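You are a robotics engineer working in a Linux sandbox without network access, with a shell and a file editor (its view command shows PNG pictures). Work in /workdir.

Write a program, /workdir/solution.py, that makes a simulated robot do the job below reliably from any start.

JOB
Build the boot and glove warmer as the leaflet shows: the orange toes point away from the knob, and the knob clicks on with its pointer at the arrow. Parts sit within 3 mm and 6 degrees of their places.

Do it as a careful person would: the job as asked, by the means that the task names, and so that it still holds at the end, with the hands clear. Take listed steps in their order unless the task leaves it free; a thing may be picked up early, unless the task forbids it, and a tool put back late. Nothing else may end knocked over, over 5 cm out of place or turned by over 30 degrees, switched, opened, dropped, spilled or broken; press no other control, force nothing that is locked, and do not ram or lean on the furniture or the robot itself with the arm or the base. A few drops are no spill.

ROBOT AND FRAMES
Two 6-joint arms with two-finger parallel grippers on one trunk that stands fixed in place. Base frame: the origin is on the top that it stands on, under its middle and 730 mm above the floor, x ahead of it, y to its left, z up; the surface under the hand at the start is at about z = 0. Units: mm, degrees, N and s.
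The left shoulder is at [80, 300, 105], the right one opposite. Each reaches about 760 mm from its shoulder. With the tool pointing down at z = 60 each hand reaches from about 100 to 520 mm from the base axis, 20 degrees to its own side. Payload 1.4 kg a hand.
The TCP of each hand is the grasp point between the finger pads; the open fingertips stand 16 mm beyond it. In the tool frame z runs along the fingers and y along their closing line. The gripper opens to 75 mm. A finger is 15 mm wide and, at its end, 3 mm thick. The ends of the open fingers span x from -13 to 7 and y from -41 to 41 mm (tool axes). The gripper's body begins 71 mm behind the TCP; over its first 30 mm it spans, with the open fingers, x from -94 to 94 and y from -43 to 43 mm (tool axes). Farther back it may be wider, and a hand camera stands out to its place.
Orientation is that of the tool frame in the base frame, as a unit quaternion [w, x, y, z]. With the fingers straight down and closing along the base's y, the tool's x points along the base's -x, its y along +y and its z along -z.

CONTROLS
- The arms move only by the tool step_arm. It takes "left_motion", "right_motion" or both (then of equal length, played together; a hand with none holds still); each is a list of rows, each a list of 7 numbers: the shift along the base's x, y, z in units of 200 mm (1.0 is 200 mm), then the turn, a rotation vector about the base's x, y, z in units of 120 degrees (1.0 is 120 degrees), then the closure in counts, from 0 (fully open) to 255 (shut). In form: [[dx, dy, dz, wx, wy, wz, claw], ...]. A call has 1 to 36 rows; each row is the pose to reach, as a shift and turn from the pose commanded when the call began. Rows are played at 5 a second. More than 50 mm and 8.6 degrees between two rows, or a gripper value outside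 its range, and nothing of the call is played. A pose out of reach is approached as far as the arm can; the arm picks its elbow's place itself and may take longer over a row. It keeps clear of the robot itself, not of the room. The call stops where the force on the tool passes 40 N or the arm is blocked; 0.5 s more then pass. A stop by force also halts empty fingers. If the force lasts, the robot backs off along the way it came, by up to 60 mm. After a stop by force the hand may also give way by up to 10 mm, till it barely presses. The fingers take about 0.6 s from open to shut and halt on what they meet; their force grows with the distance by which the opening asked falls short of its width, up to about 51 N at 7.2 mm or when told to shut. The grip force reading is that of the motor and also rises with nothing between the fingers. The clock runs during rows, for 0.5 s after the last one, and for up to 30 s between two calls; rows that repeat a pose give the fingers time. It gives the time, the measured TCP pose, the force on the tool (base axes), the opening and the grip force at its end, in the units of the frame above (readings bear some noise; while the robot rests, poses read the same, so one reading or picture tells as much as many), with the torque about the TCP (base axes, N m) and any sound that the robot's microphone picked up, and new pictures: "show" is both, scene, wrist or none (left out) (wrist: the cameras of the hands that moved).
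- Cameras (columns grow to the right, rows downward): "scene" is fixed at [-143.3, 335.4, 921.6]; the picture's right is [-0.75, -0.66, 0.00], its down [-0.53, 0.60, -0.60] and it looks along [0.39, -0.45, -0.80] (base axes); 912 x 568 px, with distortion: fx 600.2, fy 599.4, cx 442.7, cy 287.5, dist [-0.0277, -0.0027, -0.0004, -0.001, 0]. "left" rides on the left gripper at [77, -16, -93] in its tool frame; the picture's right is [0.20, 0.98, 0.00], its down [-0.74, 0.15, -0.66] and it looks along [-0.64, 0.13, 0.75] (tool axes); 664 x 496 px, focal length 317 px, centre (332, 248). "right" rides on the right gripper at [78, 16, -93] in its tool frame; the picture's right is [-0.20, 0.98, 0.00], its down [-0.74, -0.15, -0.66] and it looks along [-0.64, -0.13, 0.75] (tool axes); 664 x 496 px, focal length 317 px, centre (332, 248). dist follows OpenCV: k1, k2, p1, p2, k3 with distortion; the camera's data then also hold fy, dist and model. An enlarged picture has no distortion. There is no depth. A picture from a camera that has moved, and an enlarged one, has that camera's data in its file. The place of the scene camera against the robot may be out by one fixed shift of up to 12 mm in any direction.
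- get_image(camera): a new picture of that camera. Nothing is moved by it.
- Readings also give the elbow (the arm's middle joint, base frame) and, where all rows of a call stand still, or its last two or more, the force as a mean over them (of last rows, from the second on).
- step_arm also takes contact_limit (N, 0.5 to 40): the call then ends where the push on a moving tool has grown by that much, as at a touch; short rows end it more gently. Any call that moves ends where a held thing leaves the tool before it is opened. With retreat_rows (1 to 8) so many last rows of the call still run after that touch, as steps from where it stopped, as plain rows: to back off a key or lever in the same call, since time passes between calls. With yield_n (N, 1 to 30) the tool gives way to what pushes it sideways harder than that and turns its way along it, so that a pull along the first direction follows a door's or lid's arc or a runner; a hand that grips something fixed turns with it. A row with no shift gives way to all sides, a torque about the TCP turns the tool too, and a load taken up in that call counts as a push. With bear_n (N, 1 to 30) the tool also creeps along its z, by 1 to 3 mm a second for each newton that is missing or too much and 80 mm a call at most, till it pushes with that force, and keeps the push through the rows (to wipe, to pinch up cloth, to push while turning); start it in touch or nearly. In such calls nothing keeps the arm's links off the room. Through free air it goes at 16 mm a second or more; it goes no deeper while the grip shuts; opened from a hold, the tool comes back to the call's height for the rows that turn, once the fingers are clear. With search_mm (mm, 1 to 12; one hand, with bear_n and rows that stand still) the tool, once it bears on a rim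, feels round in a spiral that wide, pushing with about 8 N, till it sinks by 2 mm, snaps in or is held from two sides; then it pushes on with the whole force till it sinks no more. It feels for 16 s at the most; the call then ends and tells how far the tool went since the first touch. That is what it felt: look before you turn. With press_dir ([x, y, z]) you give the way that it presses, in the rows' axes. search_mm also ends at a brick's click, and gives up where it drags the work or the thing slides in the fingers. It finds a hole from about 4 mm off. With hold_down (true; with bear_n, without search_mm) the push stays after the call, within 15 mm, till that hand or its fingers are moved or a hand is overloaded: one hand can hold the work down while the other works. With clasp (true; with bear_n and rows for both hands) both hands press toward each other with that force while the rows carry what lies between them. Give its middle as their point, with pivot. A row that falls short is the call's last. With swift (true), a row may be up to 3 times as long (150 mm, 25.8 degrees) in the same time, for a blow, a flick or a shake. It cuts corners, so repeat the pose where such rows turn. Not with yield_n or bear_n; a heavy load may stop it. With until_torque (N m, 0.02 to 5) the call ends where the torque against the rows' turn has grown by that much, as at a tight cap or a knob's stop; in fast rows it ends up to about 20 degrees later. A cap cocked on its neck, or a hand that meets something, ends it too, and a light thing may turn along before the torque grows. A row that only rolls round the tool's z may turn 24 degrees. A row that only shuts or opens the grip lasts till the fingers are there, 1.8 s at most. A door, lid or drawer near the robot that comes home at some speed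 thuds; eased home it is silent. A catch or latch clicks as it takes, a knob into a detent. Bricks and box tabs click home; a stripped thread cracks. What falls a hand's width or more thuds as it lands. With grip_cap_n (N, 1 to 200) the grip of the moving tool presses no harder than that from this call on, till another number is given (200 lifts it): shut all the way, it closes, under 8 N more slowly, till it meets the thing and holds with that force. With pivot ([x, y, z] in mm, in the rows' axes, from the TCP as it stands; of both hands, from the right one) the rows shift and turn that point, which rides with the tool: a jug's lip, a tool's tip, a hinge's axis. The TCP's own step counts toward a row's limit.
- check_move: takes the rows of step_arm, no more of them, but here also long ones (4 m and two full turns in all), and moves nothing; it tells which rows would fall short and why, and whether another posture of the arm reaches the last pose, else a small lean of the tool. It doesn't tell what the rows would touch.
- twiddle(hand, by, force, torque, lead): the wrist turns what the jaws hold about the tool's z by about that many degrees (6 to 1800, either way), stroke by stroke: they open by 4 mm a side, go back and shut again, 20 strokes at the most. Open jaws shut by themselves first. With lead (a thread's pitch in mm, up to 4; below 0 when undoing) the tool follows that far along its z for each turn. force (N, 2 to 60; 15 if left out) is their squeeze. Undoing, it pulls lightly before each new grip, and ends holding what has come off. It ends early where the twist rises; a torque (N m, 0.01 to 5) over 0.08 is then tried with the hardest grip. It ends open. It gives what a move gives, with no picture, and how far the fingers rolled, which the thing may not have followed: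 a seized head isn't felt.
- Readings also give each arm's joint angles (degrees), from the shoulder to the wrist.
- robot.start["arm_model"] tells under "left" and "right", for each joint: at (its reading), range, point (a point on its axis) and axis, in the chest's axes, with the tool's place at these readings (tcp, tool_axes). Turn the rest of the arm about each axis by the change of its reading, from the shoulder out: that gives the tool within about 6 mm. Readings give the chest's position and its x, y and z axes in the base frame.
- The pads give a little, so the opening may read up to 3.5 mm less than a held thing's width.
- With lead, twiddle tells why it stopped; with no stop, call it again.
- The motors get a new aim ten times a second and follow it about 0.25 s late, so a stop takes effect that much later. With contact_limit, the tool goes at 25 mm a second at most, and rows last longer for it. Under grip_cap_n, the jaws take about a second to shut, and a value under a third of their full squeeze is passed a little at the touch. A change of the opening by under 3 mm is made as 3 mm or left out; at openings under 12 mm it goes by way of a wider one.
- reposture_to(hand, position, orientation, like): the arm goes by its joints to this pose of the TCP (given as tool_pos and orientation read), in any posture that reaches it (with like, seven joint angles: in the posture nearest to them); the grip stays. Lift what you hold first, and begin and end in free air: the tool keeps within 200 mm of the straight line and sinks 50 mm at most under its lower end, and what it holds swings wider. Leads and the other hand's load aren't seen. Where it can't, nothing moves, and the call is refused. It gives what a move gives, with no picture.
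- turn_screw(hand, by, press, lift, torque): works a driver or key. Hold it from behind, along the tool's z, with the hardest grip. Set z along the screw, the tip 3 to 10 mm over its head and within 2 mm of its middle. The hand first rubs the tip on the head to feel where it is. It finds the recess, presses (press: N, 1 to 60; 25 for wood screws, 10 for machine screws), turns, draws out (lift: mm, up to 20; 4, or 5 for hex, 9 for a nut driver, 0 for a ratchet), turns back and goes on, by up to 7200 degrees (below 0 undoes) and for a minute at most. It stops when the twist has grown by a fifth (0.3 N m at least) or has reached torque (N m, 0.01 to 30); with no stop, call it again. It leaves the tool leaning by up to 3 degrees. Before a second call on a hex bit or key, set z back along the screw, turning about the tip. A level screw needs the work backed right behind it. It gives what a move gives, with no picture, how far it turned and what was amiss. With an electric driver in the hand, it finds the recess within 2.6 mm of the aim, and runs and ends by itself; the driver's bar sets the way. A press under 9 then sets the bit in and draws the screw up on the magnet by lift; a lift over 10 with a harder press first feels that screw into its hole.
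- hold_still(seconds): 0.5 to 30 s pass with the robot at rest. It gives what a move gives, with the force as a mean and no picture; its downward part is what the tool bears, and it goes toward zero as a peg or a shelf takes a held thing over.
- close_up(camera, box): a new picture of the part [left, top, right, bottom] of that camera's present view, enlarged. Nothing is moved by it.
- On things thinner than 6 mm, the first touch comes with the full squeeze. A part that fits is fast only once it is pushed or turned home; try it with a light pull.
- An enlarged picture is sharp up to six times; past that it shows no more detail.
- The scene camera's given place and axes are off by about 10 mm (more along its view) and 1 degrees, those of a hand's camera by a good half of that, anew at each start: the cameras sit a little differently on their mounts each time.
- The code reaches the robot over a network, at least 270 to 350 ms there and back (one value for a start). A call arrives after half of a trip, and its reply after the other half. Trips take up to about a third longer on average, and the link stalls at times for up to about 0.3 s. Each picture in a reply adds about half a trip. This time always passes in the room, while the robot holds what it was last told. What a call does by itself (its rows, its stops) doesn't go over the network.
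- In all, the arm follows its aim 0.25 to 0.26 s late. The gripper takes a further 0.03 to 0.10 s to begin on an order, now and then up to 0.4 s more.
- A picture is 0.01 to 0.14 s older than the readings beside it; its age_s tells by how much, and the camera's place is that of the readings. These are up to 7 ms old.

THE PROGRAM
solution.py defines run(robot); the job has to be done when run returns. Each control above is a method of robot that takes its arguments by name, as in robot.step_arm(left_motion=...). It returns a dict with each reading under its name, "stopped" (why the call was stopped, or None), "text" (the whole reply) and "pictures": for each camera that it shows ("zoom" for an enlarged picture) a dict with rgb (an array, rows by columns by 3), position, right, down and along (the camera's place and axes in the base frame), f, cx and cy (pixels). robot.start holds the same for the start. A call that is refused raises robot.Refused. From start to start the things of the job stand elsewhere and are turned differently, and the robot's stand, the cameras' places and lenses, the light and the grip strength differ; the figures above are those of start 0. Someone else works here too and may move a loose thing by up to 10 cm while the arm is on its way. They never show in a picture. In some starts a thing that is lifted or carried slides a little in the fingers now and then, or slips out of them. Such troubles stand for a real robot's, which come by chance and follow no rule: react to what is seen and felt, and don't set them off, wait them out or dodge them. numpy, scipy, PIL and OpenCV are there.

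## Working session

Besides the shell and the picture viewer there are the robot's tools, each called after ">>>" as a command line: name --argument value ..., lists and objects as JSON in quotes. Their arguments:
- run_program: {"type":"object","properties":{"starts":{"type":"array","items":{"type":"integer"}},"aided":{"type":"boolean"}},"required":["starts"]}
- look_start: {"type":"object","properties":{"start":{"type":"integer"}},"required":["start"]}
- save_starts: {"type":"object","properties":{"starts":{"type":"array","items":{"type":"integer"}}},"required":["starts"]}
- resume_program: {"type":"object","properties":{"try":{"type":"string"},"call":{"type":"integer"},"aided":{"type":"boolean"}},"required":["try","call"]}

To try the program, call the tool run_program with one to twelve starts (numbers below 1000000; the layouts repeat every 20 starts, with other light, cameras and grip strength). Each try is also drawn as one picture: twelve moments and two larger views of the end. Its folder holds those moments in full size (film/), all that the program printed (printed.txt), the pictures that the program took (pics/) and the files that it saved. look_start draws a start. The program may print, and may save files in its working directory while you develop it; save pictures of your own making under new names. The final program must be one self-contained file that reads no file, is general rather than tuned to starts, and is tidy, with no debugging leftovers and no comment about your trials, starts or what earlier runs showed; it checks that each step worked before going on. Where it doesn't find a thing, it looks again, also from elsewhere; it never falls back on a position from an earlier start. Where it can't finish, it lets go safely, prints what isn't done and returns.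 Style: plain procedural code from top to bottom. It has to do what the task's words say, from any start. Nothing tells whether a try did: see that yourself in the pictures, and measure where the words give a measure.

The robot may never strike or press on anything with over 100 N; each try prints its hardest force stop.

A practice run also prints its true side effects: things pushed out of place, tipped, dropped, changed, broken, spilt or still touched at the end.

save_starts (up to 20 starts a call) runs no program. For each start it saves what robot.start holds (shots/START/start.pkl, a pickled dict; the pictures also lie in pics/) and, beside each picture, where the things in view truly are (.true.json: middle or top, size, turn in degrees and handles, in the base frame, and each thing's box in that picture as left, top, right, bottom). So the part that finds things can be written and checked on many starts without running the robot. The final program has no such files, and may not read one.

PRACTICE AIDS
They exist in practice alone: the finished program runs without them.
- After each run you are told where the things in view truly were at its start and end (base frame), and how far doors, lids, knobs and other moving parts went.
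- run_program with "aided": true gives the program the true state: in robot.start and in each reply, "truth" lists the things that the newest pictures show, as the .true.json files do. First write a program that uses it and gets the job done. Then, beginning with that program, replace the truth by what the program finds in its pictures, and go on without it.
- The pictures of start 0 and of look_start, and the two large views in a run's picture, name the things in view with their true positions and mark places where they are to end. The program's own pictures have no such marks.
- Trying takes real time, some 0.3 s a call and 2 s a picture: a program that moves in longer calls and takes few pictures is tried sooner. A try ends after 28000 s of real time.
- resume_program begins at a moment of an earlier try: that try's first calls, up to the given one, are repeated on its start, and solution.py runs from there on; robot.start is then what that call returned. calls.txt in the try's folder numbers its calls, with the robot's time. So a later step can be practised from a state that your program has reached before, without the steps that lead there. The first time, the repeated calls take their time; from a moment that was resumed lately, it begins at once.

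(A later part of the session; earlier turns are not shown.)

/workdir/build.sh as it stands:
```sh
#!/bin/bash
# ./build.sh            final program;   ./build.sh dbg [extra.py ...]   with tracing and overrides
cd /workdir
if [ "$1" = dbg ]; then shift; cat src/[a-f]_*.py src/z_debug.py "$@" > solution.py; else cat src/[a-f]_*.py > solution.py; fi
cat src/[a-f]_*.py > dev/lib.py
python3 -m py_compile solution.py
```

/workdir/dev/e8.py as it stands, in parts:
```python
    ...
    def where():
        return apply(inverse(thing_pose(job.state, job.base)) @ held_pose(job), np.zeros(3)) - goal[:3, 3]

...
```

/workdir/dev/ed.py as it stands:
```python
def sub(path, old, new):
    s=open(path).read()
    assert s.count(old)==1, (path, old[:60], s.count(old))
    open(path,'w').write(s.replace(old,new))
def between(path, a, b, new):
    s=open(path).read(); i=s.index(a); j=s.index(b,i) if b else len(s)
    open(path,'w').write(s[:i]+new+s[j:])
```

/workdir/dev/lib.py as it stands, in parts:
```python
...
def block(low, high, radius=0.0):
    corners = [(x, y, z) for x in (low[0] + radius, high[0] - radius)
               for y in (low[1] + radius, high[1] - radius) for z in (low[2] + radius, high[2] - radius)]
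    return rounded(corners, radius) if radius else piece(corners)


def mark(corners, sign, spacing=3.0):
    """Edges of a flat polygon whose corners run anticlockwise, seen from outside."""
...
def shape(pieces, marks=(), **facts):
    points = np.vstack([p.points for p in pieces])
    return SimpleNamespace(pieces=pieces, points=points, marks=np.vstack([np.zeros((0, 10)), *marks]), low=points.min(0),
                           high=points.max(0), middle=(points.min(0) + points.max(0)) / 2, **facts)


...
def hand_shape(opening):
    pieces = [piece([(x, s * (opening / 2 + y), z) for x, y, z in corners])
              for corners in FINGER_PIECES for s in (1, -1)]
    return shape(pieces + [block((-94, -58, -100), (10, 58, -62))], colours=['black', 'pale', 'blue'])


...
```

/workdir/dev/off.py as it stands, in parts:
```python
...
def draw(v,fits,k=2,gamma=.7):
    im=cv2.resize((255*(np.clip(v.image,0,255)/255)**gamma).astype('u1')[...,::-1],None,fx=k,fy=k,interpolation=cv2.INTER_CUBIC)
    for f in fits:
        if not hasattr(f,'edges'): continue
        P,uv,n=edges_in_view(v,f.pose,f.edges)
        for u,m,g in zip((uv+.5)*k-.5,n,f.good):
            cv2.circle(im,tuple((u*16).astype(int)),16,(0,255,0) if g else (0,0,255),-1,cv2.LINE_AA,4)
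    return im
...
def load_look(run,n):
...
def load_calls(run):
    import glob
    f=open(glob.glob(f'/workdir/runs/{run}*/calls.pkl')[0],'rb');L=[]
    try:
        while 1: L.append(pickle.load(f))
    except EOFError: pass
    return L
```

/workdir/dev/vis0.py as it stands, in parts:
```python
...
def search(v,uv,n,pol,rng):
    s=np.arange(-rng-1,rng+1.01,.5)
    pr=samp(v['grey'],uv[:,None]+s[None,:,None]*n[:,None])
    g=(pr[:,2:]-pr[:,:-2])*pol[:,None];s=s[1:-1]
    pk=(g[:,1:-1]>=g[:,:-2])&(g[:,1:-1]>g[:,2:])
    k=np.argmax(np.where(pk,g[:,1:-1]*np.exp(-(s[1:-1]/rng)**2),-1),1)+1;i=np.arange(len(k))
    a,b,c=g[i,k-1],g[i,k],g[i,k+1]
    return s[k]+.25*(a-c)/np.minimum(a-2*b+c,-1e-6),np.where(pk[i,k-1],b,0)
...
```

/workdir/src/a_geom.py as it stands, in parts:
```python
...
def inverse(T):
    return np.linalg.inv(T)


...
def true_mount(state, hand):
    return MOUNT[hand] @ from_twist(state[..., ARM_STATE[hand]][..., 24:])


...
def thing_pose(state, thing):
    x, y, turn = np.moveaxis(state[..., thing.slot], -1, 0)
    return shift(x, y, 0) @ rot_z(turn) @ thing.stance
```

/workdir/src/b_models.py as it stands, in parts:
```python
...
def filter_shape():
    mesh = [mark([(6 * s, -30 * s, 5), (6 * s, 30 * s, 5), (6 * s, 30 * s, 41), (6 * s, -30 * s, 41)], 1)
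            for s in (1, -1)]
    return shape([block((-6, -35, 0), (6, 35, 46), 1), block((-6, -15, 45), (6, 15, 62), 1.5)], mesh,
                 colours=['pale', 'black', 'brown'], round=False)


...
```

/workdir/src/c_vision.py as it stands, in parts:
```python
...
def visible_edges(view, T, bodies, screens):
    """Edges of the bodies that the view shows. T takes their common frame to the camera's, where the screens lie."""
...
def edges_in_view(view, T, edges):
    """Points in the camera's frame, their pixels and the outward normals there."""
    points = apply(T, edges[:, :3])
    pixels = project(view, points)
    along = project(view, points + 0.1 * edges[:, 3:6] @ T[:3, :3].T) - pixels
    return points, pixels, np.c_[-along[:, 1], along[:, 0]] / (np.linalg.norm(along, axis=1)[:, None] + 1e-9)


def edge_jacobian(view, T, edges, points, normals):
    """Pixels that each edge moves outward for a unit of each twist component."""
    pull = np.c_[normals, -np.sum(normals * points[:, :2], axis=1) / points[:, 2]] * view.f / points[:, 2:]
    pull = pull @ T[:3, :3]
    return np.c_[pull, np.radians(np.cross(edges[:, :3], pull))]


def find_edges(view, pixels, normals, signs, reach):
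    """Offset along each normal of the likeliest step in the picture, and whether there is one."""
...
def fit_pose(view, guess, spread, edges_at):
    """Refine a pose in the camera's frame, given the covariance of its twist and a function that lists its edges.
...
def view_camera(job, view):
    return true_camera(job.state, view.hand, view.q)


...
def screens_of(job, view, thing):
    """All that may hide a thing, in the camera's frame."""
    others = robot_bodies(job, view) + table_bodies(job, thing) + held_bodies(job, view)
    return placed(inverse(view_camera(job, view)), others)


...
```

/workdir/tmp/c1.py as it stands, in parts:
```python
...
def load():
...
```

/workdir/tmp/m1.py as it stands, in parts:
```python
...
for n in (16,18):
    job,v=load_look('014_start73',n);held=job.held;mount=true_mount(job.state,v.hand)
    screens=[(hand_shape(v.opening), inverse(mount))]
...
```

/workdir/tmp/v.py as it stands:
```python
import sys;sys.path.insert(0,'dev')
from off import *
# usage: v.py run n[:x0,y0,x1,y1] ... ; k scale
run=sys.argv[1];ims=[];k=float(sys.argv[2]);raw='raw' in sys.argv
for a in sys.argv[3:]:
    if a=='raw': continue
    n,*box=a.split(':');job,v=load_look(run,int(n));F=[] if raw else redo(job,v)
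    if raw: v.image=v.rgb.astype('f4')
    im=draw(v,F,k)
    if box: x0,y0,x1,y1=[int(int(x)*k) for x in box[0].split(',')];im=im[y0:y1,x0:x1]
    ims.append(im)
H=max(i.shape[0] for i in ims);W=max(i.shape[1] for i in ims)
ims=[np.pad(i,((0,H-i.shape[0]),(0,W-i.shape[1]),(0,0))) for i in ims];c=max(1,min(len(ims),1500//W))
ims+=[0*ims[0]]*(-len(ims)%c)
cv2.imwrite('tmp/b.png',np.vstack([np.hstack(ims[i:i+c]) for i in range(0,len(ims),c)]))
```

View /workdir/tmp/b.png

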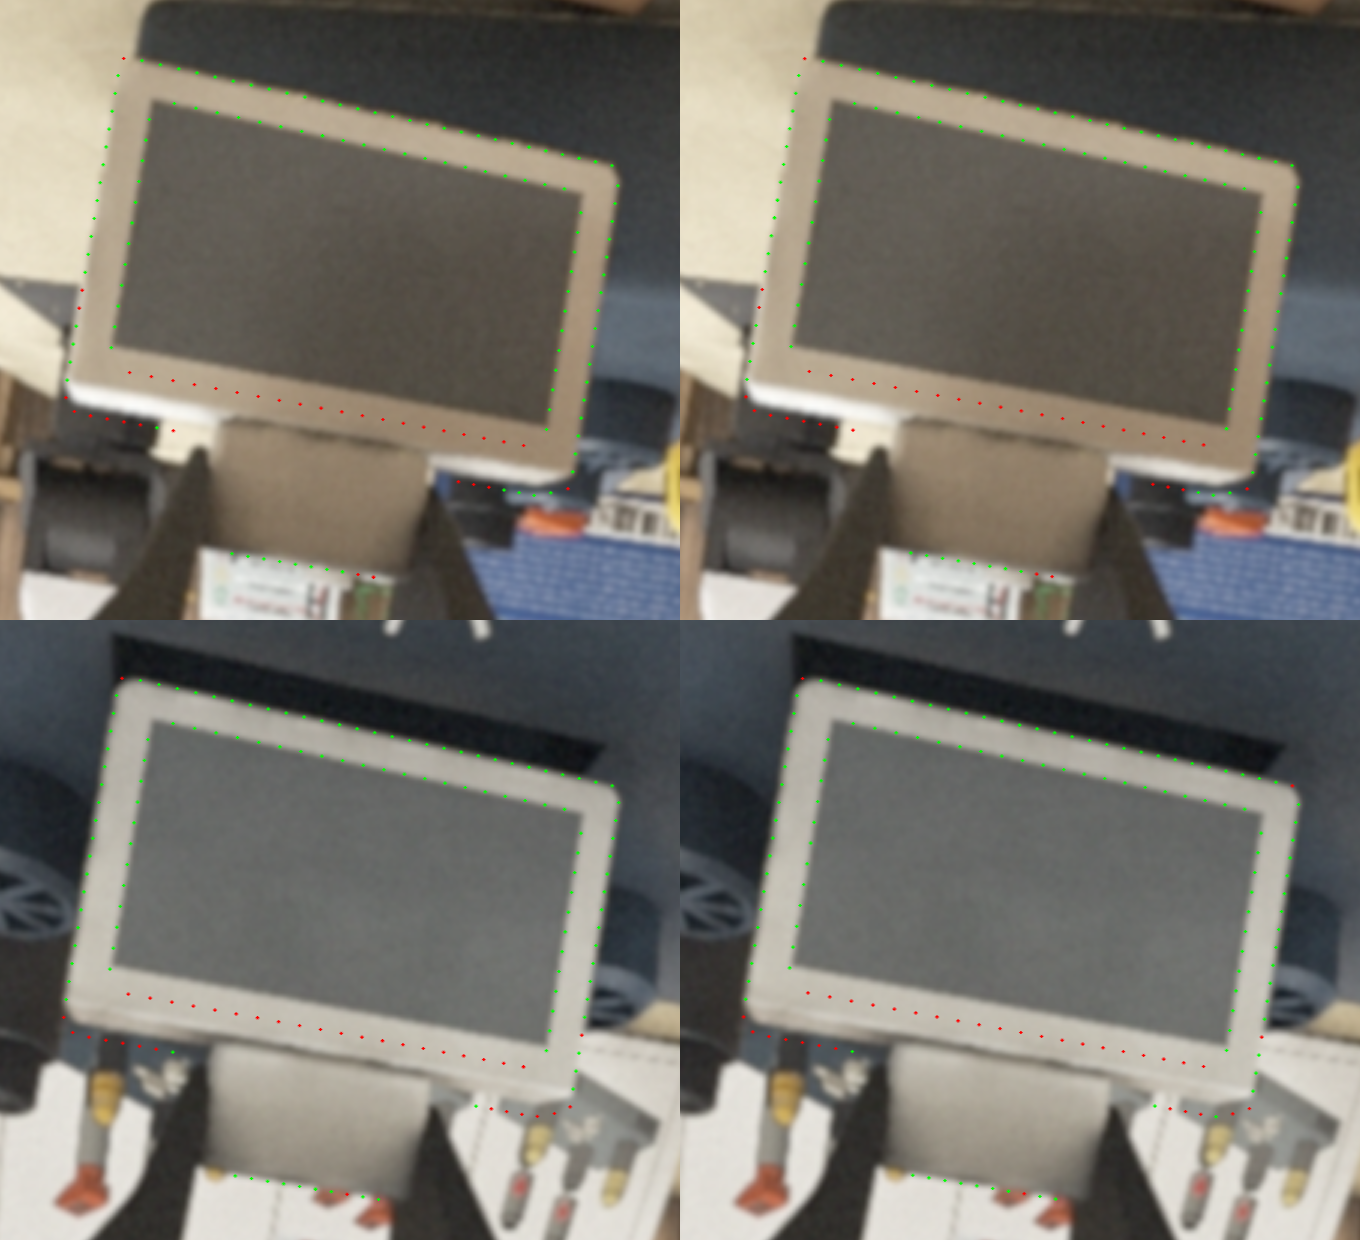

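```bash
cd /workdir && cat > tmp/m2.py <<'EOF'
import sys;sys.path.insert(0,'dev')
from off import *
cv2.setNumThreads(1)
def model(p):
    t,w,h,r,mw,m0,m1,mx,tt,tw,H,tr=p
    mesh=[mark([(mx*s,-mw*s,m0),(mx*s,mw*s,m0),(mx*s,mw*s,m1),(mx*s,-mw*s,m1)],1) for s in (1,-1)]
    return shape([block((-t,-w,0),(t,w,h),r),block((-tt,-tw,h-3),(tt,tw,H),tr)],mesh)
p=np.array([6,35,44.5,1.5,30,5,38.5,6,6,15,62,1.5]);names='t w h r mw m0 m1 mx tt tw H tr'.split()
D=[]
for run,n in [('014_start73',16),('014_start73',18),('014_start73',21),('014_start72',26),('014_start70',17),('014_start62',18),('014_start61',17),('014_start60',23),('014_start69',19),('013_start56',16),('013_start59',17)]:
    job,v=load_look(run,n);held=job.held;mount=true_mount(job.state,v.hand);sc=[(hand_shape(v.opening),inverse(mount))]
    D.append([v,inverse(mount)@held.unslipped,sc,[],run+' held'])
    if n in (18,21) and '73' in run: continue
    for k in (2,3):
        job,v=load_look(run,n-k);t=[t for t in job.things if t.kind=='filter']
        if t: D.append([v,inverse(view_camera(job,v))@thing_pose(job.state,t[0]),screens_of(job,v,t[0]),t[0].extras,run+' rest'])
S=np.diag(np.square([2,2,2,1.5,1.5,1.5]))
def refit(p):
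    f=model(p);out=[]
    for d in D:
        r=fit_pose(d[0],d[1],S,lambda T:visible_edges(d[0],T,[(f,np.eye(4))]+d[3],d[2]));out.append(r)
    return out
def cost(p,F):
    f=model(p);c=0
    for d,r in zip(D,F):
        if r.share<.6: continue
        e=visible_edges(d[0],r.pose,[(f,np.eye(4))]+d[3],d[2]);P,uv,n=edges_in_view(d[0],r.pose,e);o,fd=find_edges(d[0],uv,n,e[:,6],4)
        J=edge_jacobian(d[0],r.pose,e,P,n);s=np.zeros(6);tol=np.hypot(.7,.2*d[0].f/P[:,2])
        for _ in range(4):
            w=fd/(1+((o-J@s)/tol)**2)**2;s=np.linalg.solve(J.T@(J*w[:,None])+np.linalg.inv(S),J.T@(w*o))
        x=((o-J@s)/tol)**2;c+=np.mean(np.where(fd,x/(1+x),1))*(3 if '73 held' in d[4] else 1)
    return c
for it in range(3):
    F=refit(p);c=cost(p,F);print(it,'%.2f'%c,' '.join('%.2f'%f.share for f in F))
    for i in (2,3,4,5,6,7,8,9,11):
        for st in (1,.4,.2):
            for sg in (1,-1):
                q=p.copy();q[i]+=sg*st
                if q[3]>.2 and q[11]>.2 and (k:=cost(q,F))<c: p,c=q,k
    print(dict(zip(names,np.round(p,1).tolist())))
F=refit(p)
cv2.imwrite('tmp/b.png',np.hstack([draw(D[0][0],[F[0]],3)[180:800,720:1400],draw(D[5][0],[F[5]],3)[180:800,720:1400]]))
EOF
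OMP_NUM_THREADS=1 python3 tmp/m2.py
```

```text
0 5.57 0.98 0.95 0.91 0.98 0.98 1.00 0.95 0.96 1.00 0.97 0.97 1.00 0.94 0.95 0.81 0.94 0.96 0.92 0.94 0.94 1.00 0.97 0.93 0.88 0.91 0.93 0.91 0.96 0.94
{'t': 6.0, 'w': 35.0, 'h': 44.7, 'r': 1.1, 'mw': 30.0, 'm0': 5.2, 'm1': 38.3, 'mx': 6.0, 'tt': 6.0, 'tw': 15.0, 'H': 62.0, 'tr': 1.5}
1 5.08 0.98 0.88 0.96 0.96 0.95 1.00 0.94 0.95 1.00 0.98 0.97 1.00 0.94 0.95 0.89 0.93 0.96 0.97 0.94 0.94 0.98 0.96 0.96 0.88 0.94 0.93 0.93 0.95 0.94
{'t': 6.0, 'w': 35.0, 'h': 44.5, 'r': 1.3, 'mw': 29.8, 'm0': 5.2, 'm1': 38.1, 'mx': 6.2, 'tt': 5.8, 'tw': 15.0, 'H': 62.0, 'tr': 1.5}
2 4.77 0.97 0.96 0.96 0.97 0.97 1.00 0.94 0.97 1.00 0.98 0.97 0.98 0.94 0.96 0.94 0.93 0.97 0.97 0.91 0.95 0.98 0.97 0.93 0.82 0.92 0.93 0.93 0.96 0.94
{'t': 6.0, 'w': 35.0, 'h': 44.3, 'r': 1.3, 'mw': 29.8, 'm0': 5.2, 'm1': 37.9, 'mx': 6.2, 'tt': 5.8, 'tw': 15.0, 'H': 62.0, 'tr': 1.5}
```

View /workdir/tmp/b.png

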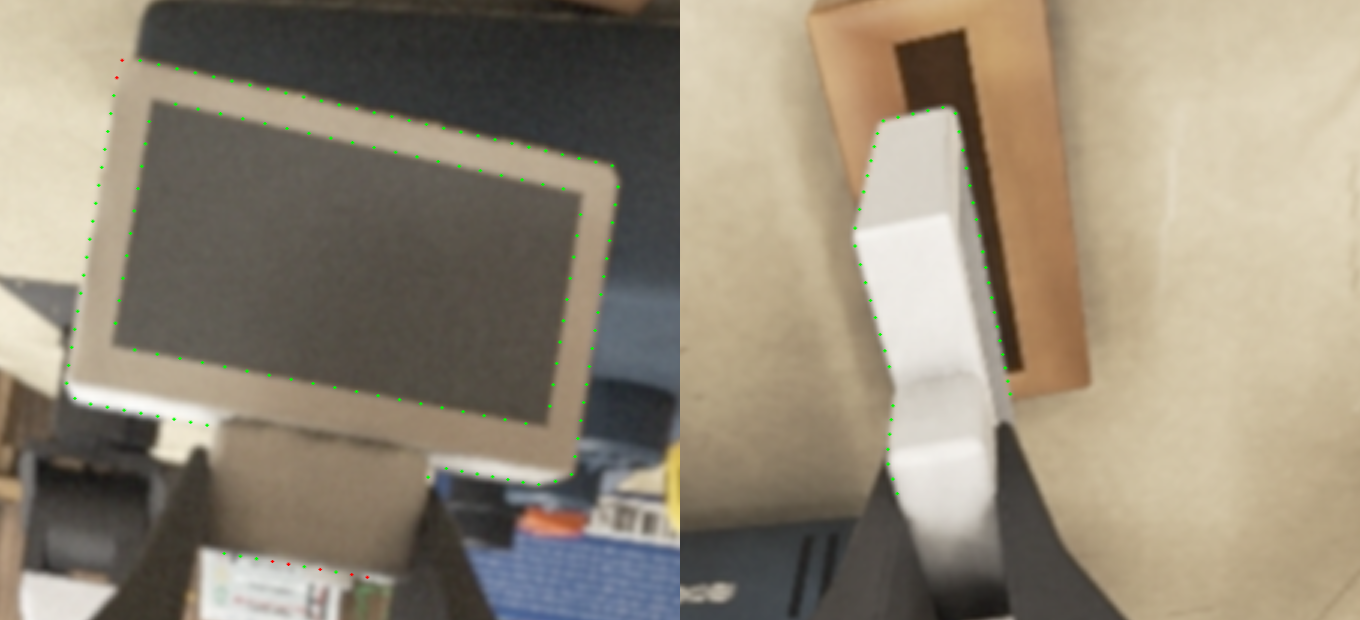

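```bash
cd /workdir && cat > tmp/e1.py <<'EOF'
import sys;sys.path.insert(0,'dev')
from ed import *
between('src/b_models.py','def filter_shape','FRONT_SEATS =','''def filter_shape():
    mesh = [mark([(6.2 * s, y * s, z) for y, z in ((-29.9, 5.1), (29.9, 5.1), (29.9, 37.9), (-29.9, 37.9))], 1)
            for s in (1, -1)]
    return shape([block((-6, -35, 0), (6, 35, 44.2), 1.3), block((-5.9, -15, 41), (5.9, 15, 62), 1.6)], mesh,
                 colours=['pale', 'black', 'brown'], round=False)


''')
EOF
python3 tmp/e1.py; ./build.sh dbg; awk '/^PICK c342/,/^TROUBLE/' runs/014_start62/trace.txt | grep -v "   base" | cut -c1-200; grep -A12 "^TROUBLE" runs/014_start62/trace.txt | cut -c1-200
```

```text
PICK c342 boot nozzle left at [239.4   5.7 307.5] tilt 42
  c343 t661.3 l n2 [238.3   5.8 138.3]  F [ 0.2  0.8 -0.5] w 64.1   
  c344 t663.3 l n6 [239.7   6.8 143.8]  F [ 0.8 -2.6  2.9] w 64.1   
  c345 t664.6 l n2 [239.9   2.4  91.7]  F [-0.5 -1.3  2.6] w 64.1   
  c346 t665.7 l n1 [239.7   2.3  91.8]  F [-0.3 -0.5  1. ] w 64.1   
 LOOK 102 0.2s seen ['bo', 'bo'] shares 0.86/50 1.00/166 play [-0.01 -0.03 -0.02 -0.01  0.01  0.01] unsure []
  c347 t667.3 l n2 [238.4   8.   73.6]  F [-0.5 -0.5  1.2] w 64.1   
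  c348 t668.6 l n1 [239.4   7.9  72.5]  F [ 0.3 -2.8  0.3] w 64.1   
  c349 t669.7 l n1 [239.8   5.5  74.4]  F [-0.3  1.7 -0.3] w 64.1   
  c350 t670.7 l n1 [239.8   5.5  74.4]  F [ 0.3 -0.1 -0.5] w 64.1   
 LOOK 103 0.2s seen ['bo', 'bo'] shares 0.96/45 0.98/87 play [-0.03  0.01 -0.01 -0.05  0.    0.02] unsure []
  c351 t672.6 l n3 [240.1   6.2  38.8]  F [ 0.7 -0.3  2. ] w 64.1   
  c352 t673.6 l n1 [240.1   6.3  38.8]  F [-0.1  0.3  1.2] w 64.1   
 LOOK 104 0.2s seen ['bo'] shares 0.98/83 play [ 0.01  0.02  0.01 -0.01 -0.01  0.  ] unsure []
  c353 t676.0 l n5 [239.9   6.3  38.5]  F [ 0.1  0.1 -0.5] w 41.2   
  c354 t677.5 l n3 [239.3   8.3  69.9] part [ -13.1 -292.3   31.4] F [ 2.2 -2.9 -0.8] w 41.2   
  c355 t678.6 l n1 [238.5   7.8  69.9] part [ -13.8 -292.9   31.4] F [ 0.6 -0.6 -0.1] w 41.2   
 LOOK 105 0.2s seen [] shares 0.97/68 play [0. 0. 0. 0. 0. 0.] unsure []
   held slip [ 1.6  0.1  1.3 -0.4 -0.4 -0.1] in base [ -13.7 -292.5   32. ] axis [-0.3 -0.3] head -52.2 est-true [ 0.  -0.1  1. ] true [248.0, -4.0, 59.0] yaw -143.0 tilt 1
CHOOSE_SEAT c355 
  (0.0s)
PUSH_HOME c355 boot nozzle [ 42. -55. 230.]
  c356 t680.6 l n4 [237.9   3.5 190.7] part [ -14.5 -296.8  152.7] F [-0.1  0.5 -2.4] w 41.2   
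  c357 t683.4 l n9 [297.1 247.  353.5] part [ 47.4 -54.7 315.6] F [-2.  -1.2 -5.9] w 41.2   
  c358 t684.8 l n2 [294.6 247.4 304. ] part [ 41.7 -53.3 266. ] F [0.5 0.3 3.6] w 41.2   
  c359 t685.9 l n1 [294.5 247.4 303.7] part [ 41.6 -53.3 265.6] F [-0.3  0.2  0.2] w 41.2   
 LOOK 106 0.2s seen ['ba'] shares 0.93/65 0.85/137 play [-0.03  0.03  0.03 -0.02 -0.05  0.  ] unsure []
   held slip [ 1.6  0.   1.3 -0.2 -0.5  0. ] in base [ 41.9 -53.3 265.1] axis [-0.1  0.2] head -0.2 est-true [-1.   1.3  0.1] true [311.0, 246.0, 293.0] yaw -91.0 tilt 1
  c360 t687.6 l n2 [294.7 244.7 293.6] part [ 41.6 -55.9 255.5] F [0.2 0.7 1.3] w 41.2   
  c361 t688.6 l n1 [294.7 244.8 293.6] part [ 41.6 -55.8 255.5] F [0.6 0.6 0.6] w 41.2   
 LOOK 107 0.2s seen ['ba'] shares 0.96/67 0.90/145 play [-0.02 -0.    0.01  0.08 -0.03 -0.03] unsure []
   held slip [ 1.6  0.   1.2 -0.3 -0.7  0. ] in base [ 40.8 -55.5 255.5] axis [0.1 0.1] head -0.1 est-true [-1.8  1.  -0.5] true [311.0, 244.0, 284.0] yaw -90.0 tilt 1
  c362 t690.3 l n2 [294.9 244.7 290.1] part [ 41.6 -55.8 252.1] F [ 2.1 -0.4  1.9] w 41.2   
  c363 t691.4 l n1 [294.4 245.7 289.4] part [ 41.1 -54.8 251.4] F [ 1.2 -0.7  2.3] w 41.2   
  c364 t692.5 l n1 [295.2 245.3 288.7] part [ 42.3 -55.1 250.8] F [-0.6  2.1 -5.1] w 41.2   
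  c365 t695.1 l n9 [297.2 244.9 268. ] part [ 45.5 -55.8 230. ] F [1.3 1.5 5.4] w 41.2 bear_n=8  
  c366 t698.0 l n10 [299.  245.  268.4] part [ 47.9 -55.9 230.5] F [-1.5  0.8  3.4] w 41.2 bear_n=1  
  c367 t699.1 l n1 [299.  245.  268.4] part [ 47.9 -55.9 230.5] F [-1.8  0.8  3.5] w 41.2   
  c368 t701.0 l n3 [298.5 244.9 260.4]  F [-0.2  0.7  0.5] w 64.1   
  c369 t702.9 l n5 [298.1 245.4 320.2]  F [-0.5  1.  -3.2] w 64.1   
  c370 t704.0 l n1 [298.1 245.3 320.3]  F [-0.6 -0.7 -1.5] w 64.1   
 LOOK 109 0.2s seen ['ba'] shares 0.63/161 play [-0.07 -0.    0.02 -0.1  -0.08  0.05] unsure []
SEATED boot nozzle [ 1.2 -0.3 -0.5 -0.2  0.4  7.5] 0.99/158 est-true [-2.7 -0.5  0. ] true [313.0, 246.0, 258.0] yaw -83.0 tilt 0
LOOK_AT c370 [310.3 245.5 258. ] missing {}
  c371 t705.8 l n2 [298.9 247.1 369.5]  F [-1.2  0.3 -4.8] w 64.1   
  c372 t710.4 l n18 [ 25.5 649.4 243.3]  F [0.  3.5 3.6] w 64.1   
  c373 t715.1 r n19 [ 373.7 -366.   270. ]  F [-1.4 -0.6 -2.3] w 75.0   
  c374 t719.7 r n18 [229.4 133.5 304.1]  F [ 1.  -7.3 -4.6] w 75.0   
  c375 t720.8 r n1 [229.7 133.3 304.3]  F [-0.5 -2.3 -1.8] w 75.0   
 LOOK 110 0.3s seen ['ba', 'bo'] shares 0.76/556 1.00/70 play [-0.    0.    0.01  0.02  0.05  0.  ] unsure []
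SEATED boot nozzle [ 0.3  0.4 -0.8 -0.3  0.6  7.7] 0.96/165 est-true [-2.6 -0.4  0. ] true [313.0, 246.0, 258.0] yaw -83.0 tilt 0
LOOK_AT c375 [310.4 245.6 258. ] missing {}
  c376 t723.1 r n4 [251.3  73.3 279. ]  F [0.6 1.9 2.1] w 75.0   
  c377 t724.2 r n1 [251.2  73.6 278.9]  F [0.2 1.7 1. ] w 75.0   
 LOOK 111 0.2s seen ['ba'] shares 0.75/479 play [ 0.12  0.01  0.01  0.01 -0.03 -0.04] unsure []
SEATED boot nozzle [-0.   0.8 -1.  -0.5  0.   7.4] 0.97/167 est-true [-2.5 -0.3  0. ] true [313.0, 246.0, 258.0] yaw -83.0 tilt 0
LOOK_AT c377 [310.5 245.7 258. ] missing {}
  c378 t728.8 r n16 [233.9  55.5 243.7]  F [-1.9 -2.7 -3.8] w 75.0   
  c379 t732.9 r n16 [260.4 104.2 323.1]  F [-3.6 -2.9 -3.7] w 75.0   
  c380 t733.9 r n1 [260.  104.3 323.2]  F [-0.6 -0.5  0. ] w 75.0   
 LOOK 112 0.3s seen ['ba'] shares 0.77/563 play [ 0.07  0.   -0.01 -0.04 -0.   -0.03] unsure []
TROUBLE c380 the boot nozzle is not on its seat
TROUBLE c380 the boot nozzle is not on its seat
LOOK_AT c380 [378. 204.  25.] missing {'boot nozzle': 1}
  c381 t738.4 r n15 [ 358.6 -402.7  266.2]  F [-2.2  0.4 -2.9] w 75.0   
  c382 t741.8 r n12 [  17.9 -661.5  245.4]  F [-1.  -1.6  2.4] w 75.0   
  c383 t745.3 l n13 [353.  530.3 293.1]  F [-2.2 -0.3 -4.2] w 75.0   
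  c384 t748.8 l n13 [417.  149.3 353.8]  F [-1.4  2.1 -3. ] w 75.0   
  c385 t750.5 l n4 [422.2 148.1 234.1]  F [ 0.9 -1.   2. ] w 75.0   
  c386 t751.6 l n1 [422.2 148.3 234.2]  F [ 0.5 -1.   0.9] w 75.0   
 LOOK 113 0.2s seen [] shares  play [0. 0. 0. 0. 0. 0.] unsure ['boot nozzle']
   base [252.5 300.2   0.4] est-true [-2.5  0.2  1.9] true [255.0, 300.0, 39.0] yaw -90.0 tilt 0
LOOK_AT c386 [381. 294.  25.] missing {'boot nozzle': 1}
  c387 t754.2 l n6 [418.  148.6 441.7]  F [ 0.5 -0.5  2.1] w 75.0   
  c388 t758.1 l n15 [418.8 269.3 357. ]  F [-2.9 -0.3 -5.4] w 75.0   
```

```bash
cd /workdir && cat > tmp/m3.py <<'EOF'
import sys;sys.path.insert(0,'dev')
from off import *
import glob,re
# every boot push: truth before release and after
for f in sorted(glob.glob('runs/%s*/trace.txt'%sys.argv[1])):
    L=open(f).read().split('\n');run=f.split('/')[1];prev=''
    for i,l in enumerate(L):
        if l.startswith('SEATED boot') and not any(x.startswith('LOOK_AT') for x in L[i-9:i]):
            n=int([x for x in L[i-4:i] if 'LOOK' in x][-1].split()[1])
            out=run[4:]
            for k in (n-2,n-1,n):
                d=pickle.load(open(f'runs/{run}/look%03d.pkl'%k,'rb'));p=np.array(d['reply'][d['hand']+'_tool_pos'])
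                b=[t for t in d['reply']['truth'] if t['name']=='boot nozzle']
                t=min(b,key=lambda t:np.linalg.norm(p-t['centre'])) if b else None
                out+=' | %s %.0f t%.0f'%(np.array(t['centre']).astype(int),t['yaw']+90,t['tilt']) if t else ' | -'
            rows=[x for x in L[i-9:i] if x.startswith('  c')]
            g=lambda x:np.array(re.search(r'\[(.*?)\]',x).group(1).split(),float)
            F=np.array(re.search(r'F \[(.*?)\]',rows[-4]).group(1).split(),float)
            print(out,'jump',g(rows[-3])-g(rows[-4]),'F',F)
EOF
python3 tmp/m3.py 01[134]
```

```text
start44 | [313 103 280] 0 t3 | [320 105 260] 0 t2 | [312 105 258] 0 t0 jump [ -5.8  -1.4 -22.7] F [-1.4  0.3  7.3]
start44 | [311  -5 283] 0 t2 | [312  -4 260] 0 t5 | [313  -6 258] 0 t0 jump [-0.4  0.2 -6.4] F [-0.2  0.5  1.8]
start45 | [313  56 279] -1 t2 | [319  55 260] -1 t3 | [313  55 258] 0 t0 jump [ -5.3  -2.4 -19.3] F [-0.5  0.6  6.6]
start45 | [314 -54 280] 0 t2 | [318 -54 260] 0 t3 | [312 -54 258] 0 t0 jump [ -4.9   0.5 -23.3] F [-1.8 -1.1  6.2]
start46 | [ 313 -254  280] 0 t1 | [ 315 -255  260] -1 t3 | [ 313 -255  258] -1 t0 jump [ -0.2  -0.4 -13.2] F [-2.4 -0.2  5.2]
start46 | [ 312 -146  281] 0 t1 | [ 319 -145  260] 0 t2 | [ 313 -145  258] 0 t0 jump [ -2.9   0.2 -15.3] F [-1.9 -1.4  7.6]
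start48 | [ 311 -255  280] 0 t2 | [ 324 -255  259] 0 t1 | [ 312 -255  258] 0 t0 jump [-10.5  -2.1 -20.7] F [-2.2 -0.8  7.3]
start49 | [ 315 -155  281] 0 t0 | [ 319 -154  260] 0 t3 | [ 312 -155  258] -1 t0 jump [-1.1  0.1 -5.2] F [-1.   0.1  3.3]
start50 | [310 256 283] 1 t3 | [313 255 260] 0 t4 | [313 255 258] 0 t0 jump [0.1 0.2 0.7] F [-2.9  0.4  6.4]
start51 | [ 264 -295  279] 0 t3 | [ 267 -295  259] 0 t0 | [ 263 -295  258] 0 t0 jump [-0.9  0.  -6.2] F [-0.8 -0.4  3.6]
start51 | [ 262 -404  282] 0 t1 | [ 266 -404  261] 0 t4 | [ 263 -405  258] 0 t0 jump [ -2.4   0.5 -10.7] F [-1.6  0.1  4.7]
start55 | [311 255 282] 0 t2 | [315 254 261] -1 t4 | [312 255 258] -1 t0 jump [ 0.5  0.2 -5.7] F [-1.8  0.5  6.3]
start55 | [309 146 282] -1 t1 | [320 146 259] -1 t2 | [312 145 258] 0 t0 jump [ -5.2   0.4 -19.9] F [-0.8  0.5  6. ]
start56 | [ 313 -256  279] 0 t2 | [ 317 -254  261] 0 t3 | [ 312 -255  258] 0 t0 jump [-1.3 -0.6 -9.2] F [-2.7 -1.1  5.8]
start56 | [ 311 -144  283] 0 t0 | [ 315 -144  259] 0 t2 | [ 313 -145  258] -1 t0 jump [-1.4  0.9 -6.4] F [-0.9  0.6  2.8]
start59 | [313  55 282] 0 t0 | [313  56 260] -1 t4 | [313  55 258] 0 t0 jump [-0.2 -0.4 -7.3] F [-0.4  0.   2.8]
start59 | [315 -52 278] 0 t1 | [320 -53 260] -1 t2 | [312 -55 258] -1 t0 jump [ -4.7   1.2 -25.5] F [-0.7 -1.4  6.3]
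start67 | [263 254 283] 0 t1 | [263 255 261] 0 t5 | [263 255 258] 1 t0 jump [ 0.9 -1.2 -2.8] F [-2.  -0.1  2. ]
start67 | [261 143 281] -1 t1 | [266 144 261] -1 t4 | [262 145 258] 0 t0 jump [-1.4  0.4 -8.3] F [-2.3  1.4  5.7]Traceback (most recent call last):
  File "/workdir/tmp/m3.py", line 12, in <module>
    d=pickle.load(open(f'runs/{run}/look%03d.pkl'%k,'rb'));p=np.array(d['reply'][d['hand']+'_tool_pos'])
                  ~~~~^^^^^^^^^^^^^^^^^^^^^^^^^^^^^^^^^^^
FileNotFoundError: [Errno 2] No such file or directory: 'runs/014_start60/look110.pkl'
```

```bash
cd /workdir && ls runs/*/calls.pkl | tail -n 3; for d in runs/01[134]*; do echo -n "$(basename $d):$(ls $d/look*.pkl 2>/dev/null | wc -l) "; done; echo; sed -n 363,370p runs/014_start62/calls.txt | cut -c1-400; python3 - <<'EOF'
import sys;sys.path.insert(0,'/workdir/dev')
from off import *
import glob
f=sorted(glob.glob('/workdir/runs/01*/calls.pkl'))
L=load_calls(f[-1].split('/')[-2]) if f else []
for g in f[::-1]:
    L=load_calls(g.split('/')[-2])
    B=[c for c in L if 'bear_n' in c[2]]
    if B: break
print(g)
c=B[0];print({k:(v if k not in('truth','text') else '..') for k,v in c[3].items()});print([l[:300] for l in c[3]['text'].split('\n') if not l.startswith(('left_','right_','truth'))])
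EOF
```

```text
runs/013_start67/calls.pkl
runs/013_start68/calls.pkl
runs/014_start63/calls.pkl
011_start44:127 011_start45:127 011_start46:124 011_start47:12 011_start48:114 011_start49:134 011_start50:106 011_start51:123 011_start52:44 011_start53:12 013_start54:54 013_start55:112 013_start56:122 013_start57:25 013_start58:15 013_start59:116 013_start67:129 013_start68:42 014_start60:112 014_start61:110 014_start62:147 014_start63:71 014_start69:121 014_start70:103 014_start72:124 014_start73:115 
363 691.4 s step_arm
364 692.5 s step_arm
365 695.1 s step_arm
366 698.0 s step_arm
367 699.1 s step_arm
368 701.0 s step_arm
369 702.9 s step_arm
370 704.0 s step_arm
/workdir/runs/013_start67/calls.pkl
{'stopped': None, 'text': '..', 't': 173.6, 'left_tool_pos': [195.5, 191.9, 109.9], 'left_orientation': [0.057, 0.688, 0.723, -0.041], 'left_ft_force': [0.4, -1.0, 5.5], 'left_mean force': [0.73, -1.28, 5.39], 'left_moment': [0.05, 0.04, 0.02], 'left_grip_width': 11.1, 'left_gripper_force': 53.7, 'left_joint angles': [44.0, -21.1, 0.0, 124.2, 70.3, 85.4, -42.8], 'left_elbow': [5.9, 352.1, 351.0], 'right_tool_pos': [30.6, -654.9, 252.6], 'right_orientation': [0.211, 0.699, 0.644, -0.229], 'right_ft_force': [-0.2, 0.5, -0.5], 'right_mean force': [0.26, 0.48, -0.79], 'right_moment': [-0.06, 0.03, -0.02], 'right_grip_width': 75.1, 'right_gripper_force': 0.1, 'right_joint angles': [-94.7, -0.2, 0.0, 79.8, 64.0, 90.0, 0.0], 'right_elbow': [58.2, -318.9, 369.0], "left joints allow a turn about the tool's z of": [70.0, -180.0], 'chest position': [-0.1, 0.0, 105.0], 'chest axes': [[1.0, 0.0, 0.0], [0.0, 1.0, 0.0], [0.0, 0.0, 1.0]], 'truth': '..'}
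['t: 173.6', "left joints allow a turn about the tool's z of: [70.0, -180.0]", 'chest position: [-0.1, 0.0, 105.0]', 'chest axes: [[1.0, 0.0, 0.0], [0.0, 1.0, 0.0], [0.0, 0.0, 1.0]]']
```

```bash
cd /workdir && grep -E "^THING|^missing|^LOOK_AT| LOOK|TROUBLE" runs/014_start63/trace.txt | cut -c1-170 | head -60
```

```text
THING glove nozzle [ 97.5 -25.1  -0. ] ?
THING base [ 209.2 -353.3   -0.1] 
THING short tube [ 344.1 -538.4   -0. ] 
THING glove nozzle [ 246.4 -557.3   -0. ] 
THING short tube [ 346.9 -283.2   -0. ] 
THING short tube [ 354.1 -451.8   -0. ] 
THING filter [505.1 -81.5  97.4] ?
THING knob [ 285.1 -673.3  703. ] 
THING boot nozzle [ 105.6 -780.    87.7] 
THING short tube [ 123.3 -570.2   -0. ] 
THING long tube [ 194.4 -712.8   -0. ] 
missing {'filter': 1, 'glove nozzle': 1, 'long tube': 1, 'boot nozzle': 1}
LOOK_AT c28 [ 97.5 -25.1  32. ] missing {'filter': 1, 'glove nozzle': 1, 'long tube': 1, 'boot nozzle': 1}
 LOOK 13 1.0s seen ['gl'] shares 0.87/45 0.55/21 0.74/29 0.74/28 0.74/29 0.74/28 0.59/33 play [-0.04 -0.    0.    0.01  0.09 -0.04] unsure ['filter']
LOOK_AT c32 [504.3 -89.8  36. ] missing {'filter': 1, 'long tube': 1, 'boot nozzle': 1}
 LOOK 14 1.4s seen [] shares 0.33/47 0.41/58 0.56/82 0.47/67 0.47/67 0.56/82 0.47/67 play [0. 0. 0. 0. 0. 0.] unsure ['filter']
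LOOK_AT c35 [495. -69.  25.] missing {'filter': 1, 'long tube': 1, 'boot nozzle': 1}
 LOOK 15 1.2s seen [] shares 0.59/88 0.61/92 0.61/91 0.58/87 0.58/87 0.61/91 0.61/91 play [0. 0. 0. 0. 0. 0.] unsure []
LOOK_AT c37 [ 366. -342.   25.] missing {'filter': 1, 'long tube': 1, 'boot nozzle': 1}
 LOOK 16 1.9s seen ['ba', 'sh', 'sh', 'sh', 'kn'] shares 0.95/223 0.92/84 1.00/50 0.92/58 0.89/25 0.40/58 0.52/65 play [-0.06 -0.06 -0.07 -0.01 -0.01 -0.05] unsure []
LOOK_AT c41 [ 405. -252.   25.] missing {'filter': 1, 'long tube': 1, 'boot nozzle': 1}
 LOOK 17 1.7s seen ['ba', 'sh', 'sh'] shares 0.99/132 1.00/17 0.96/69 0.29/28 0.30/39 0.29/28 0.30/39 play [-0.12 -0.04 -0.03 -0.02  0.06 -0.04] unsure []
LOOK_AT c43 [ 321. -153.   25.] missing {'filter': 1, 'long tube': 1, 'boot nozzle': 1}
 LOOK 18 1.6s seen ['ba'] shares 0.89/149 0.77/73 0.77/73 0.77/73 0.91/164 0.93/167 0.91/164 play [-0.05 -0.02 -0.04  0.22  0.   -0.05] unsure ['long tube']
LOOK_AT c45 [ 368.9 -129.7   59. ] missing {'long tube': 1, 'boot nozzle': 1}
 LOOK 19 0.3s seen ['lo', 'fi'] shares 0.83/10 0.87/81 0.92/98 play [ 0.08 -0.07 -0.03  0.09 -0.02  0.05] unsure []
LOOK_AT c48 [447. -21.  25.] missing {'boot nozzle': 1}
 LOOK 20 0.4s seen ['ba', 'sh', 'lo', 'fi'] shares 0.99/85 1.00/37 0.66/78 0.64/87 play [ 0.07 -0.03 -0.    0.09 -0.04 -0.02] unsure []
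LOOK_AT c55 [162. 402.  25.] missing {'boot nozzle': 1}
 LOOK 21 0.7s seen [] shares  play [0. 0. 0. 0. 0. 0.] unsure []
LOOK_AT c59 [372. 417.  25.] missing {'boot nozzle': 1}
 LOOK 22 0.5s seen [] shares  play [0. 0. 0. 0. 0. 0.] unsure []
LOOK_AT c61 [534. 420.  25.] missing {'boot nozzle': 1}
 LOOK 23 0.3s seen [] shares  play [0. 0. 0. 0. 0. 0.] unsure []
LOOK_AT c63 [282. -57.  25.] missing {'boot nozzle': 1}
 LOOK 24 0.3s seen ['lo', 'fi'] shares 0.91/111 0.81/96 play [-0.05 -0.04 -0.01  0.08 -0.    0.  ] unsure []
LOOK_AT c67 [ 27. -99.  25.] missing {'boot nozzle': 1}
 LOOK 25 0.5s seen ['ba', 'gl', 'sh', 'sh', 'sh', 'lo', 'fi'] shares 0.94/553 0.83/30 1.00/21 1.00/15 0.91/31 0.97/60 0.62/31 play [-0.02  0.02  0.02  0.03 -0.02  0.06] u
LOOK_AT c72 [-39. 594.  25.] missing {'boot nozzle': 1}
 LOOK 26 0.2s seen [] shares  play [0. 0. 0. 0. 0. 0.] unsure []
LOOK_AT c75 [543. 315.  25.] missing {'boot nozzle': 1}
 LOOK 27 0.3s seen [] shares  play [0. 0. 0. 0. 0. 0.] unsure []
LOOK_AT c78 [ -45. -198.   25.] missing {'boot nozzle': 1}
 LOOK 28 0.5s seen ['ba', 'gl', 'sh', 'sh', 'lo', 'fi'] shares 0.86/281 0.86/30 0.95/54 0.97/59 0.78/50 0.82/14 0.95/76 play [ 0.01  0.02  0.01  0.01 -0.06  0.03] unsure 
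LOOK_AT c83 [ 99. 501.  25.] missing {'boot nozzle': 1}
 LOOK 29 0.2s seen [] shares  play [0. 0. 0. 0. 0. 0.] unsure []
LOOK_AT c87 [336.  99.  25.] missing {'boot nozzle': 1}
 LOOK 30 0.3s seen [] shares  play [0. 0. 0. 0. 0. 0.] unsure []
LOOK_AT c89 [ 309. -492.   25.] missing {'boot nozzle': 1}
 LOOK 31 0.3s seen ['ba', 'sh', 'gl', 'sh', 'kn', 'lo'] shares 0.90/285 1.00/85 0.79/41 0.85/41 0.79/30 0.92/12 0.89/68 play [-0.02 -0.03 -0.03 -0.05  0.08  0.02] unsure 
LOOK_AT c93 [-51.  60.  25.] missing {'boot nozzle': 1}
TROUBLE c94 the left arm has no clear way
LOOK_AT c94 [-48. 399.  25.] missing {'boot nozzle': 1}
 LOOK 32 0.3s seen [] shares  play [0. 0. 0. 0. 0. 0.] unsure []
LOOK_AT c96 [ 186. -540.   25.] missing {'boot nozzle': 1}
 LOOK 33 0.4s seen ['ba', 'gl', 'bo', 'sh', 'lo'] shares 0.90/187 0.89/39 1.00/163 0.95/91 0.86/105 play [-0.02  0.07  0.03 -0.11  0.02  0.03] unsure []
LOOK_AT c99 [258.  54.  25.] missing {'boot nozzle': 1}
 LOOK 34 0.3s seen [] shares  play [0. 0. 0. 0. 0. 0.] unsure []
LOOK_AT c102 [210. 345.  25.] missing {'boot nozzle': 1}
 LOOK 35 0.3s seen [] shares  play [0. 0. 0. 0. 0. 0.] unsure []
```

```bash
cd /workdir && python3 tmp/v.py 014_start63 0.75 25 28 7 1 9 10 13 18 17 raw
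```

```text
(no output)
```

View /workdir/tmp/b.png

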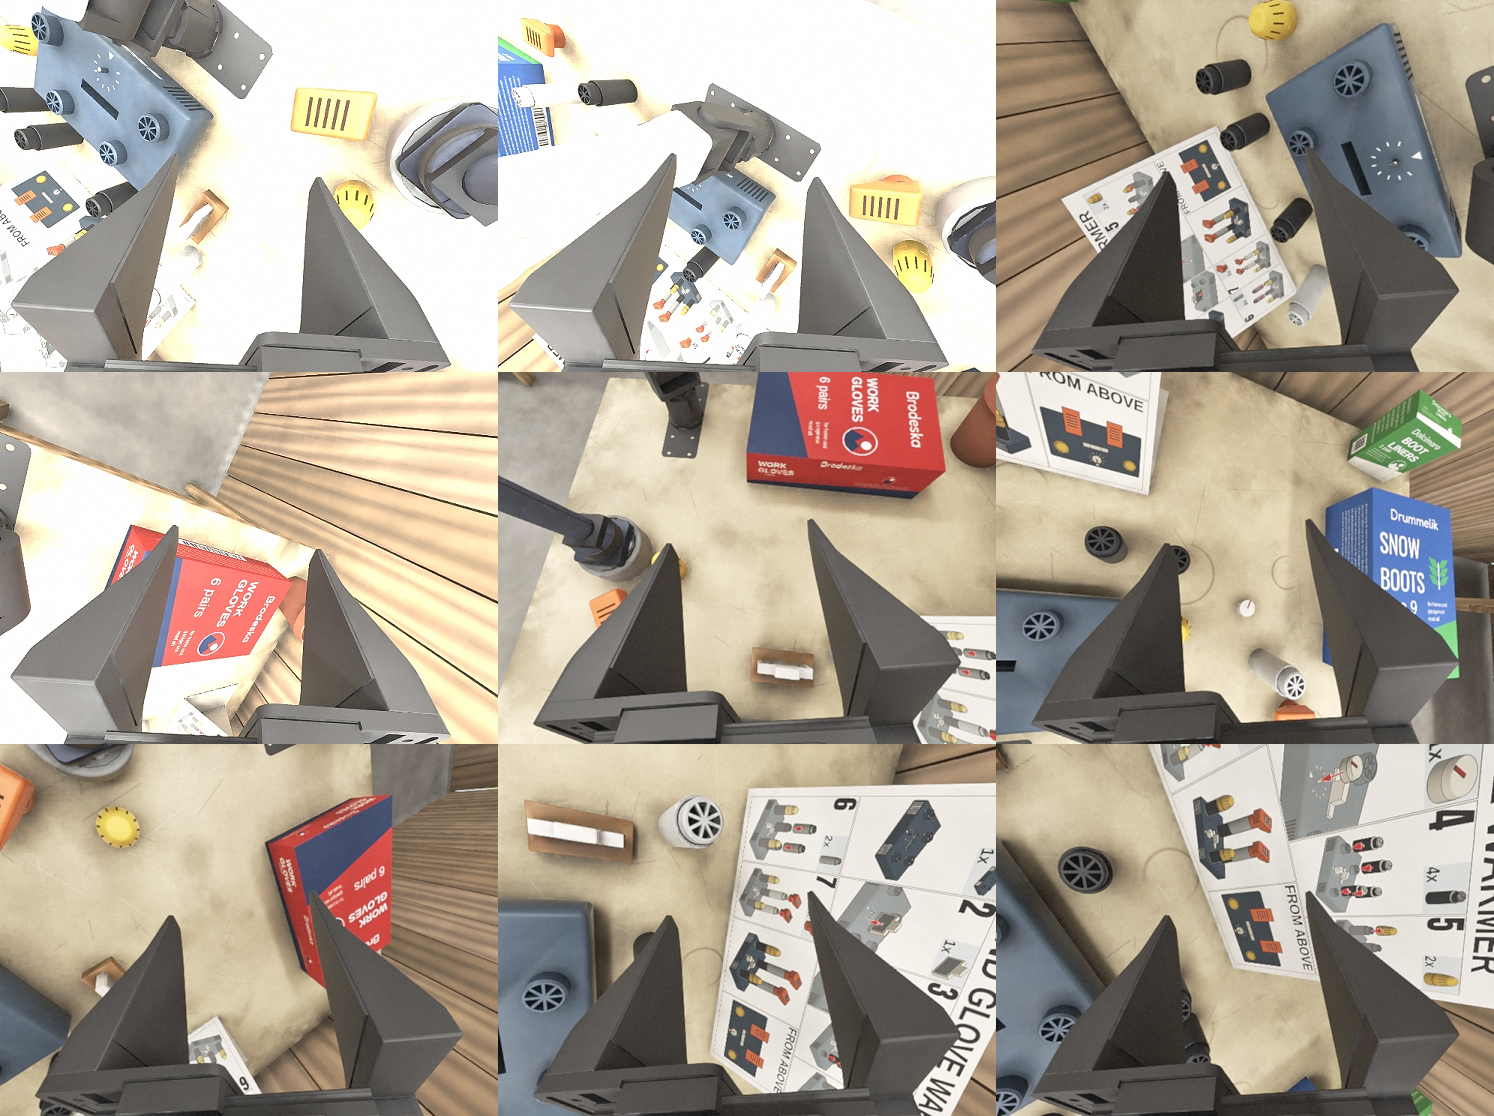

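```bash
cd /workdir && cat > tmp/m4.py <<'EOF'
import sys;sys.path.insert(0,'dev')
from off import *
import glob,os
for d in sorted(glob.glob('runs/01[0-9]*'),key=lambda d:int(d.split('start')[1])%20):
    fs=sorted(glob.glob(d+'/look*.pkl'))
    if len(fs)<13: continue
    t=pickle.load(open(fs[-1],'rb'))['tables'];out='%s L%d'%(d[9:],int(d.split('start')[1])%20)
    for h,ns in (('left',(2,3,4)),('right',(8,9,10))):
        I=[cv2.imdecode(pickle.load(open(d+'/look%03d.pkl'%n,'rb'))['jpg'],1) for n in ns if os.path.exists(d+'/look%03d.pkl'%n)]
        out+=' | %s fing %.0f sat %.2f'%(np.round(t[h]).astype(int),np.mean([np.median(i[330:420,150:190]) for i in I]),np.mean([(i.min(2)>245).mean() for i in I]))
    print(out)
EOF
python3 tmp/m4.py; ls shots | wc -l; ls shots/3/pics
```

```text
start40 L0 | [204 185 151] fing 42 sat 0.01 | [178 162 124] fing 31 sat 0.00
start60 L0 | [185 175 144] fing 42 sat 0.02 | [191 172 135] fing 65 sat 0.00
start41 L1 | [211 191 144] fing 38 sat 0.00 | [171 150 108] fing 43 sat 0.00
start61 L1 | [214 204 170] fing 48 sat 0.01 | [225 223 187] fing 55 sat 0.04
start62 L2 | [209 185 142] fing 40 sat 0.01 | [194 178 145] fing 65 sat 0.00
start42 L2 | [187 165 119] fing 32 sat 0.00 | [202 179 134] fing 69 sat 0.00
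start63 L3 | [199 189 171] fing 93 sat 0.33 | [186 168 134] fing 30 sat 0.00
start43 L3 | [179 164 126] fing 28 sat 0.00 | [158 145 110] fing 63 sat 0.00
start44 L4 | [166 157 128] fing 31 sat 0.00 | [155 159 137] fing 53 sat 0.00
start45 L5 | [194 183 146] fing 35 sat 0.00 | [186 184 153] fing 73 sat 0.00
start46 L6 | [185 160 123] fing 35 sat 0.00 | [181 160 124] fing 42 sat 0.00
start67 L7 | [176 164 132] fing 34 sat 0.00 | [192 188 158] fing 28 sat 0.02
start68 L8 | [223 195 156] fing 46 sat 0.00 | [239 212 170] fing 86 sat 0.01
start48 L8 | [170 150 117] fing 55 sat 0.00 | [185 169 134] fing 63 sat 0.00
start49 L9 | [203 196 169] fing 48 sat 0.00 | [198 180 150] fing 73 sat 0.00
start69 L9 | [184 163 121] fing 37 sat 0.00 | [187 168 122] fing 68 sat 0.00
start70 L10 | [186 168 131] fing 41 sat 0.00 | [208 199 163] fing 38 sat 0.01
start50 L10 | [213 192 154] fing 43 sat 0.00 | [189 181 154] fing 33 sat 0.02
start51 L11 | [172 148 112] fing 35 sat 0.00 | [162 140 102] fing 59 sat 0.00
start52 L12 | [183 169 132] fing 40 sat 0.00 | [183 170 135] fing 65 sat 0.00
start72 L12 | [207 182 145] fing 49 sat 0.00 | [198 179 142] fing 75 sat 0.00
start73 L13 | [194 178 142] fing 46 sat 0.00 | [179 161 124] fing 66 sat 0.00
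start54 L14 | [189 175 141] fing 42 sat 0.00 | [183 169 135] fing 66 sat 0.00
start55 L15 | [217 190 138] fing 41 sat 0.00 | [188 168 129] fing 64 sat 0.00
start56 L16 | [195 172 131] fing 38 sat 0.00 | [185 172 137] fing 68 sat 0.00
start57 L17 | [217 200 163] fing 39 sat 0.00 | [205 186 148] fing 75 sat 0.00
start58 L18 | [190 176 141] fing 75 sat 0.00 | [196 175 134] fing 26 sat 0.00
start59 L19 | [206 183 148] fing 39 sat 0.00 | [231 205 166] fing 74 sat 0.01
20
000_left.json
000_left.png
000_left.true.json
000_right.json
000_right.png
000_right.true.json
000_scene.json
000_scene.png
000_scene.true.json
```

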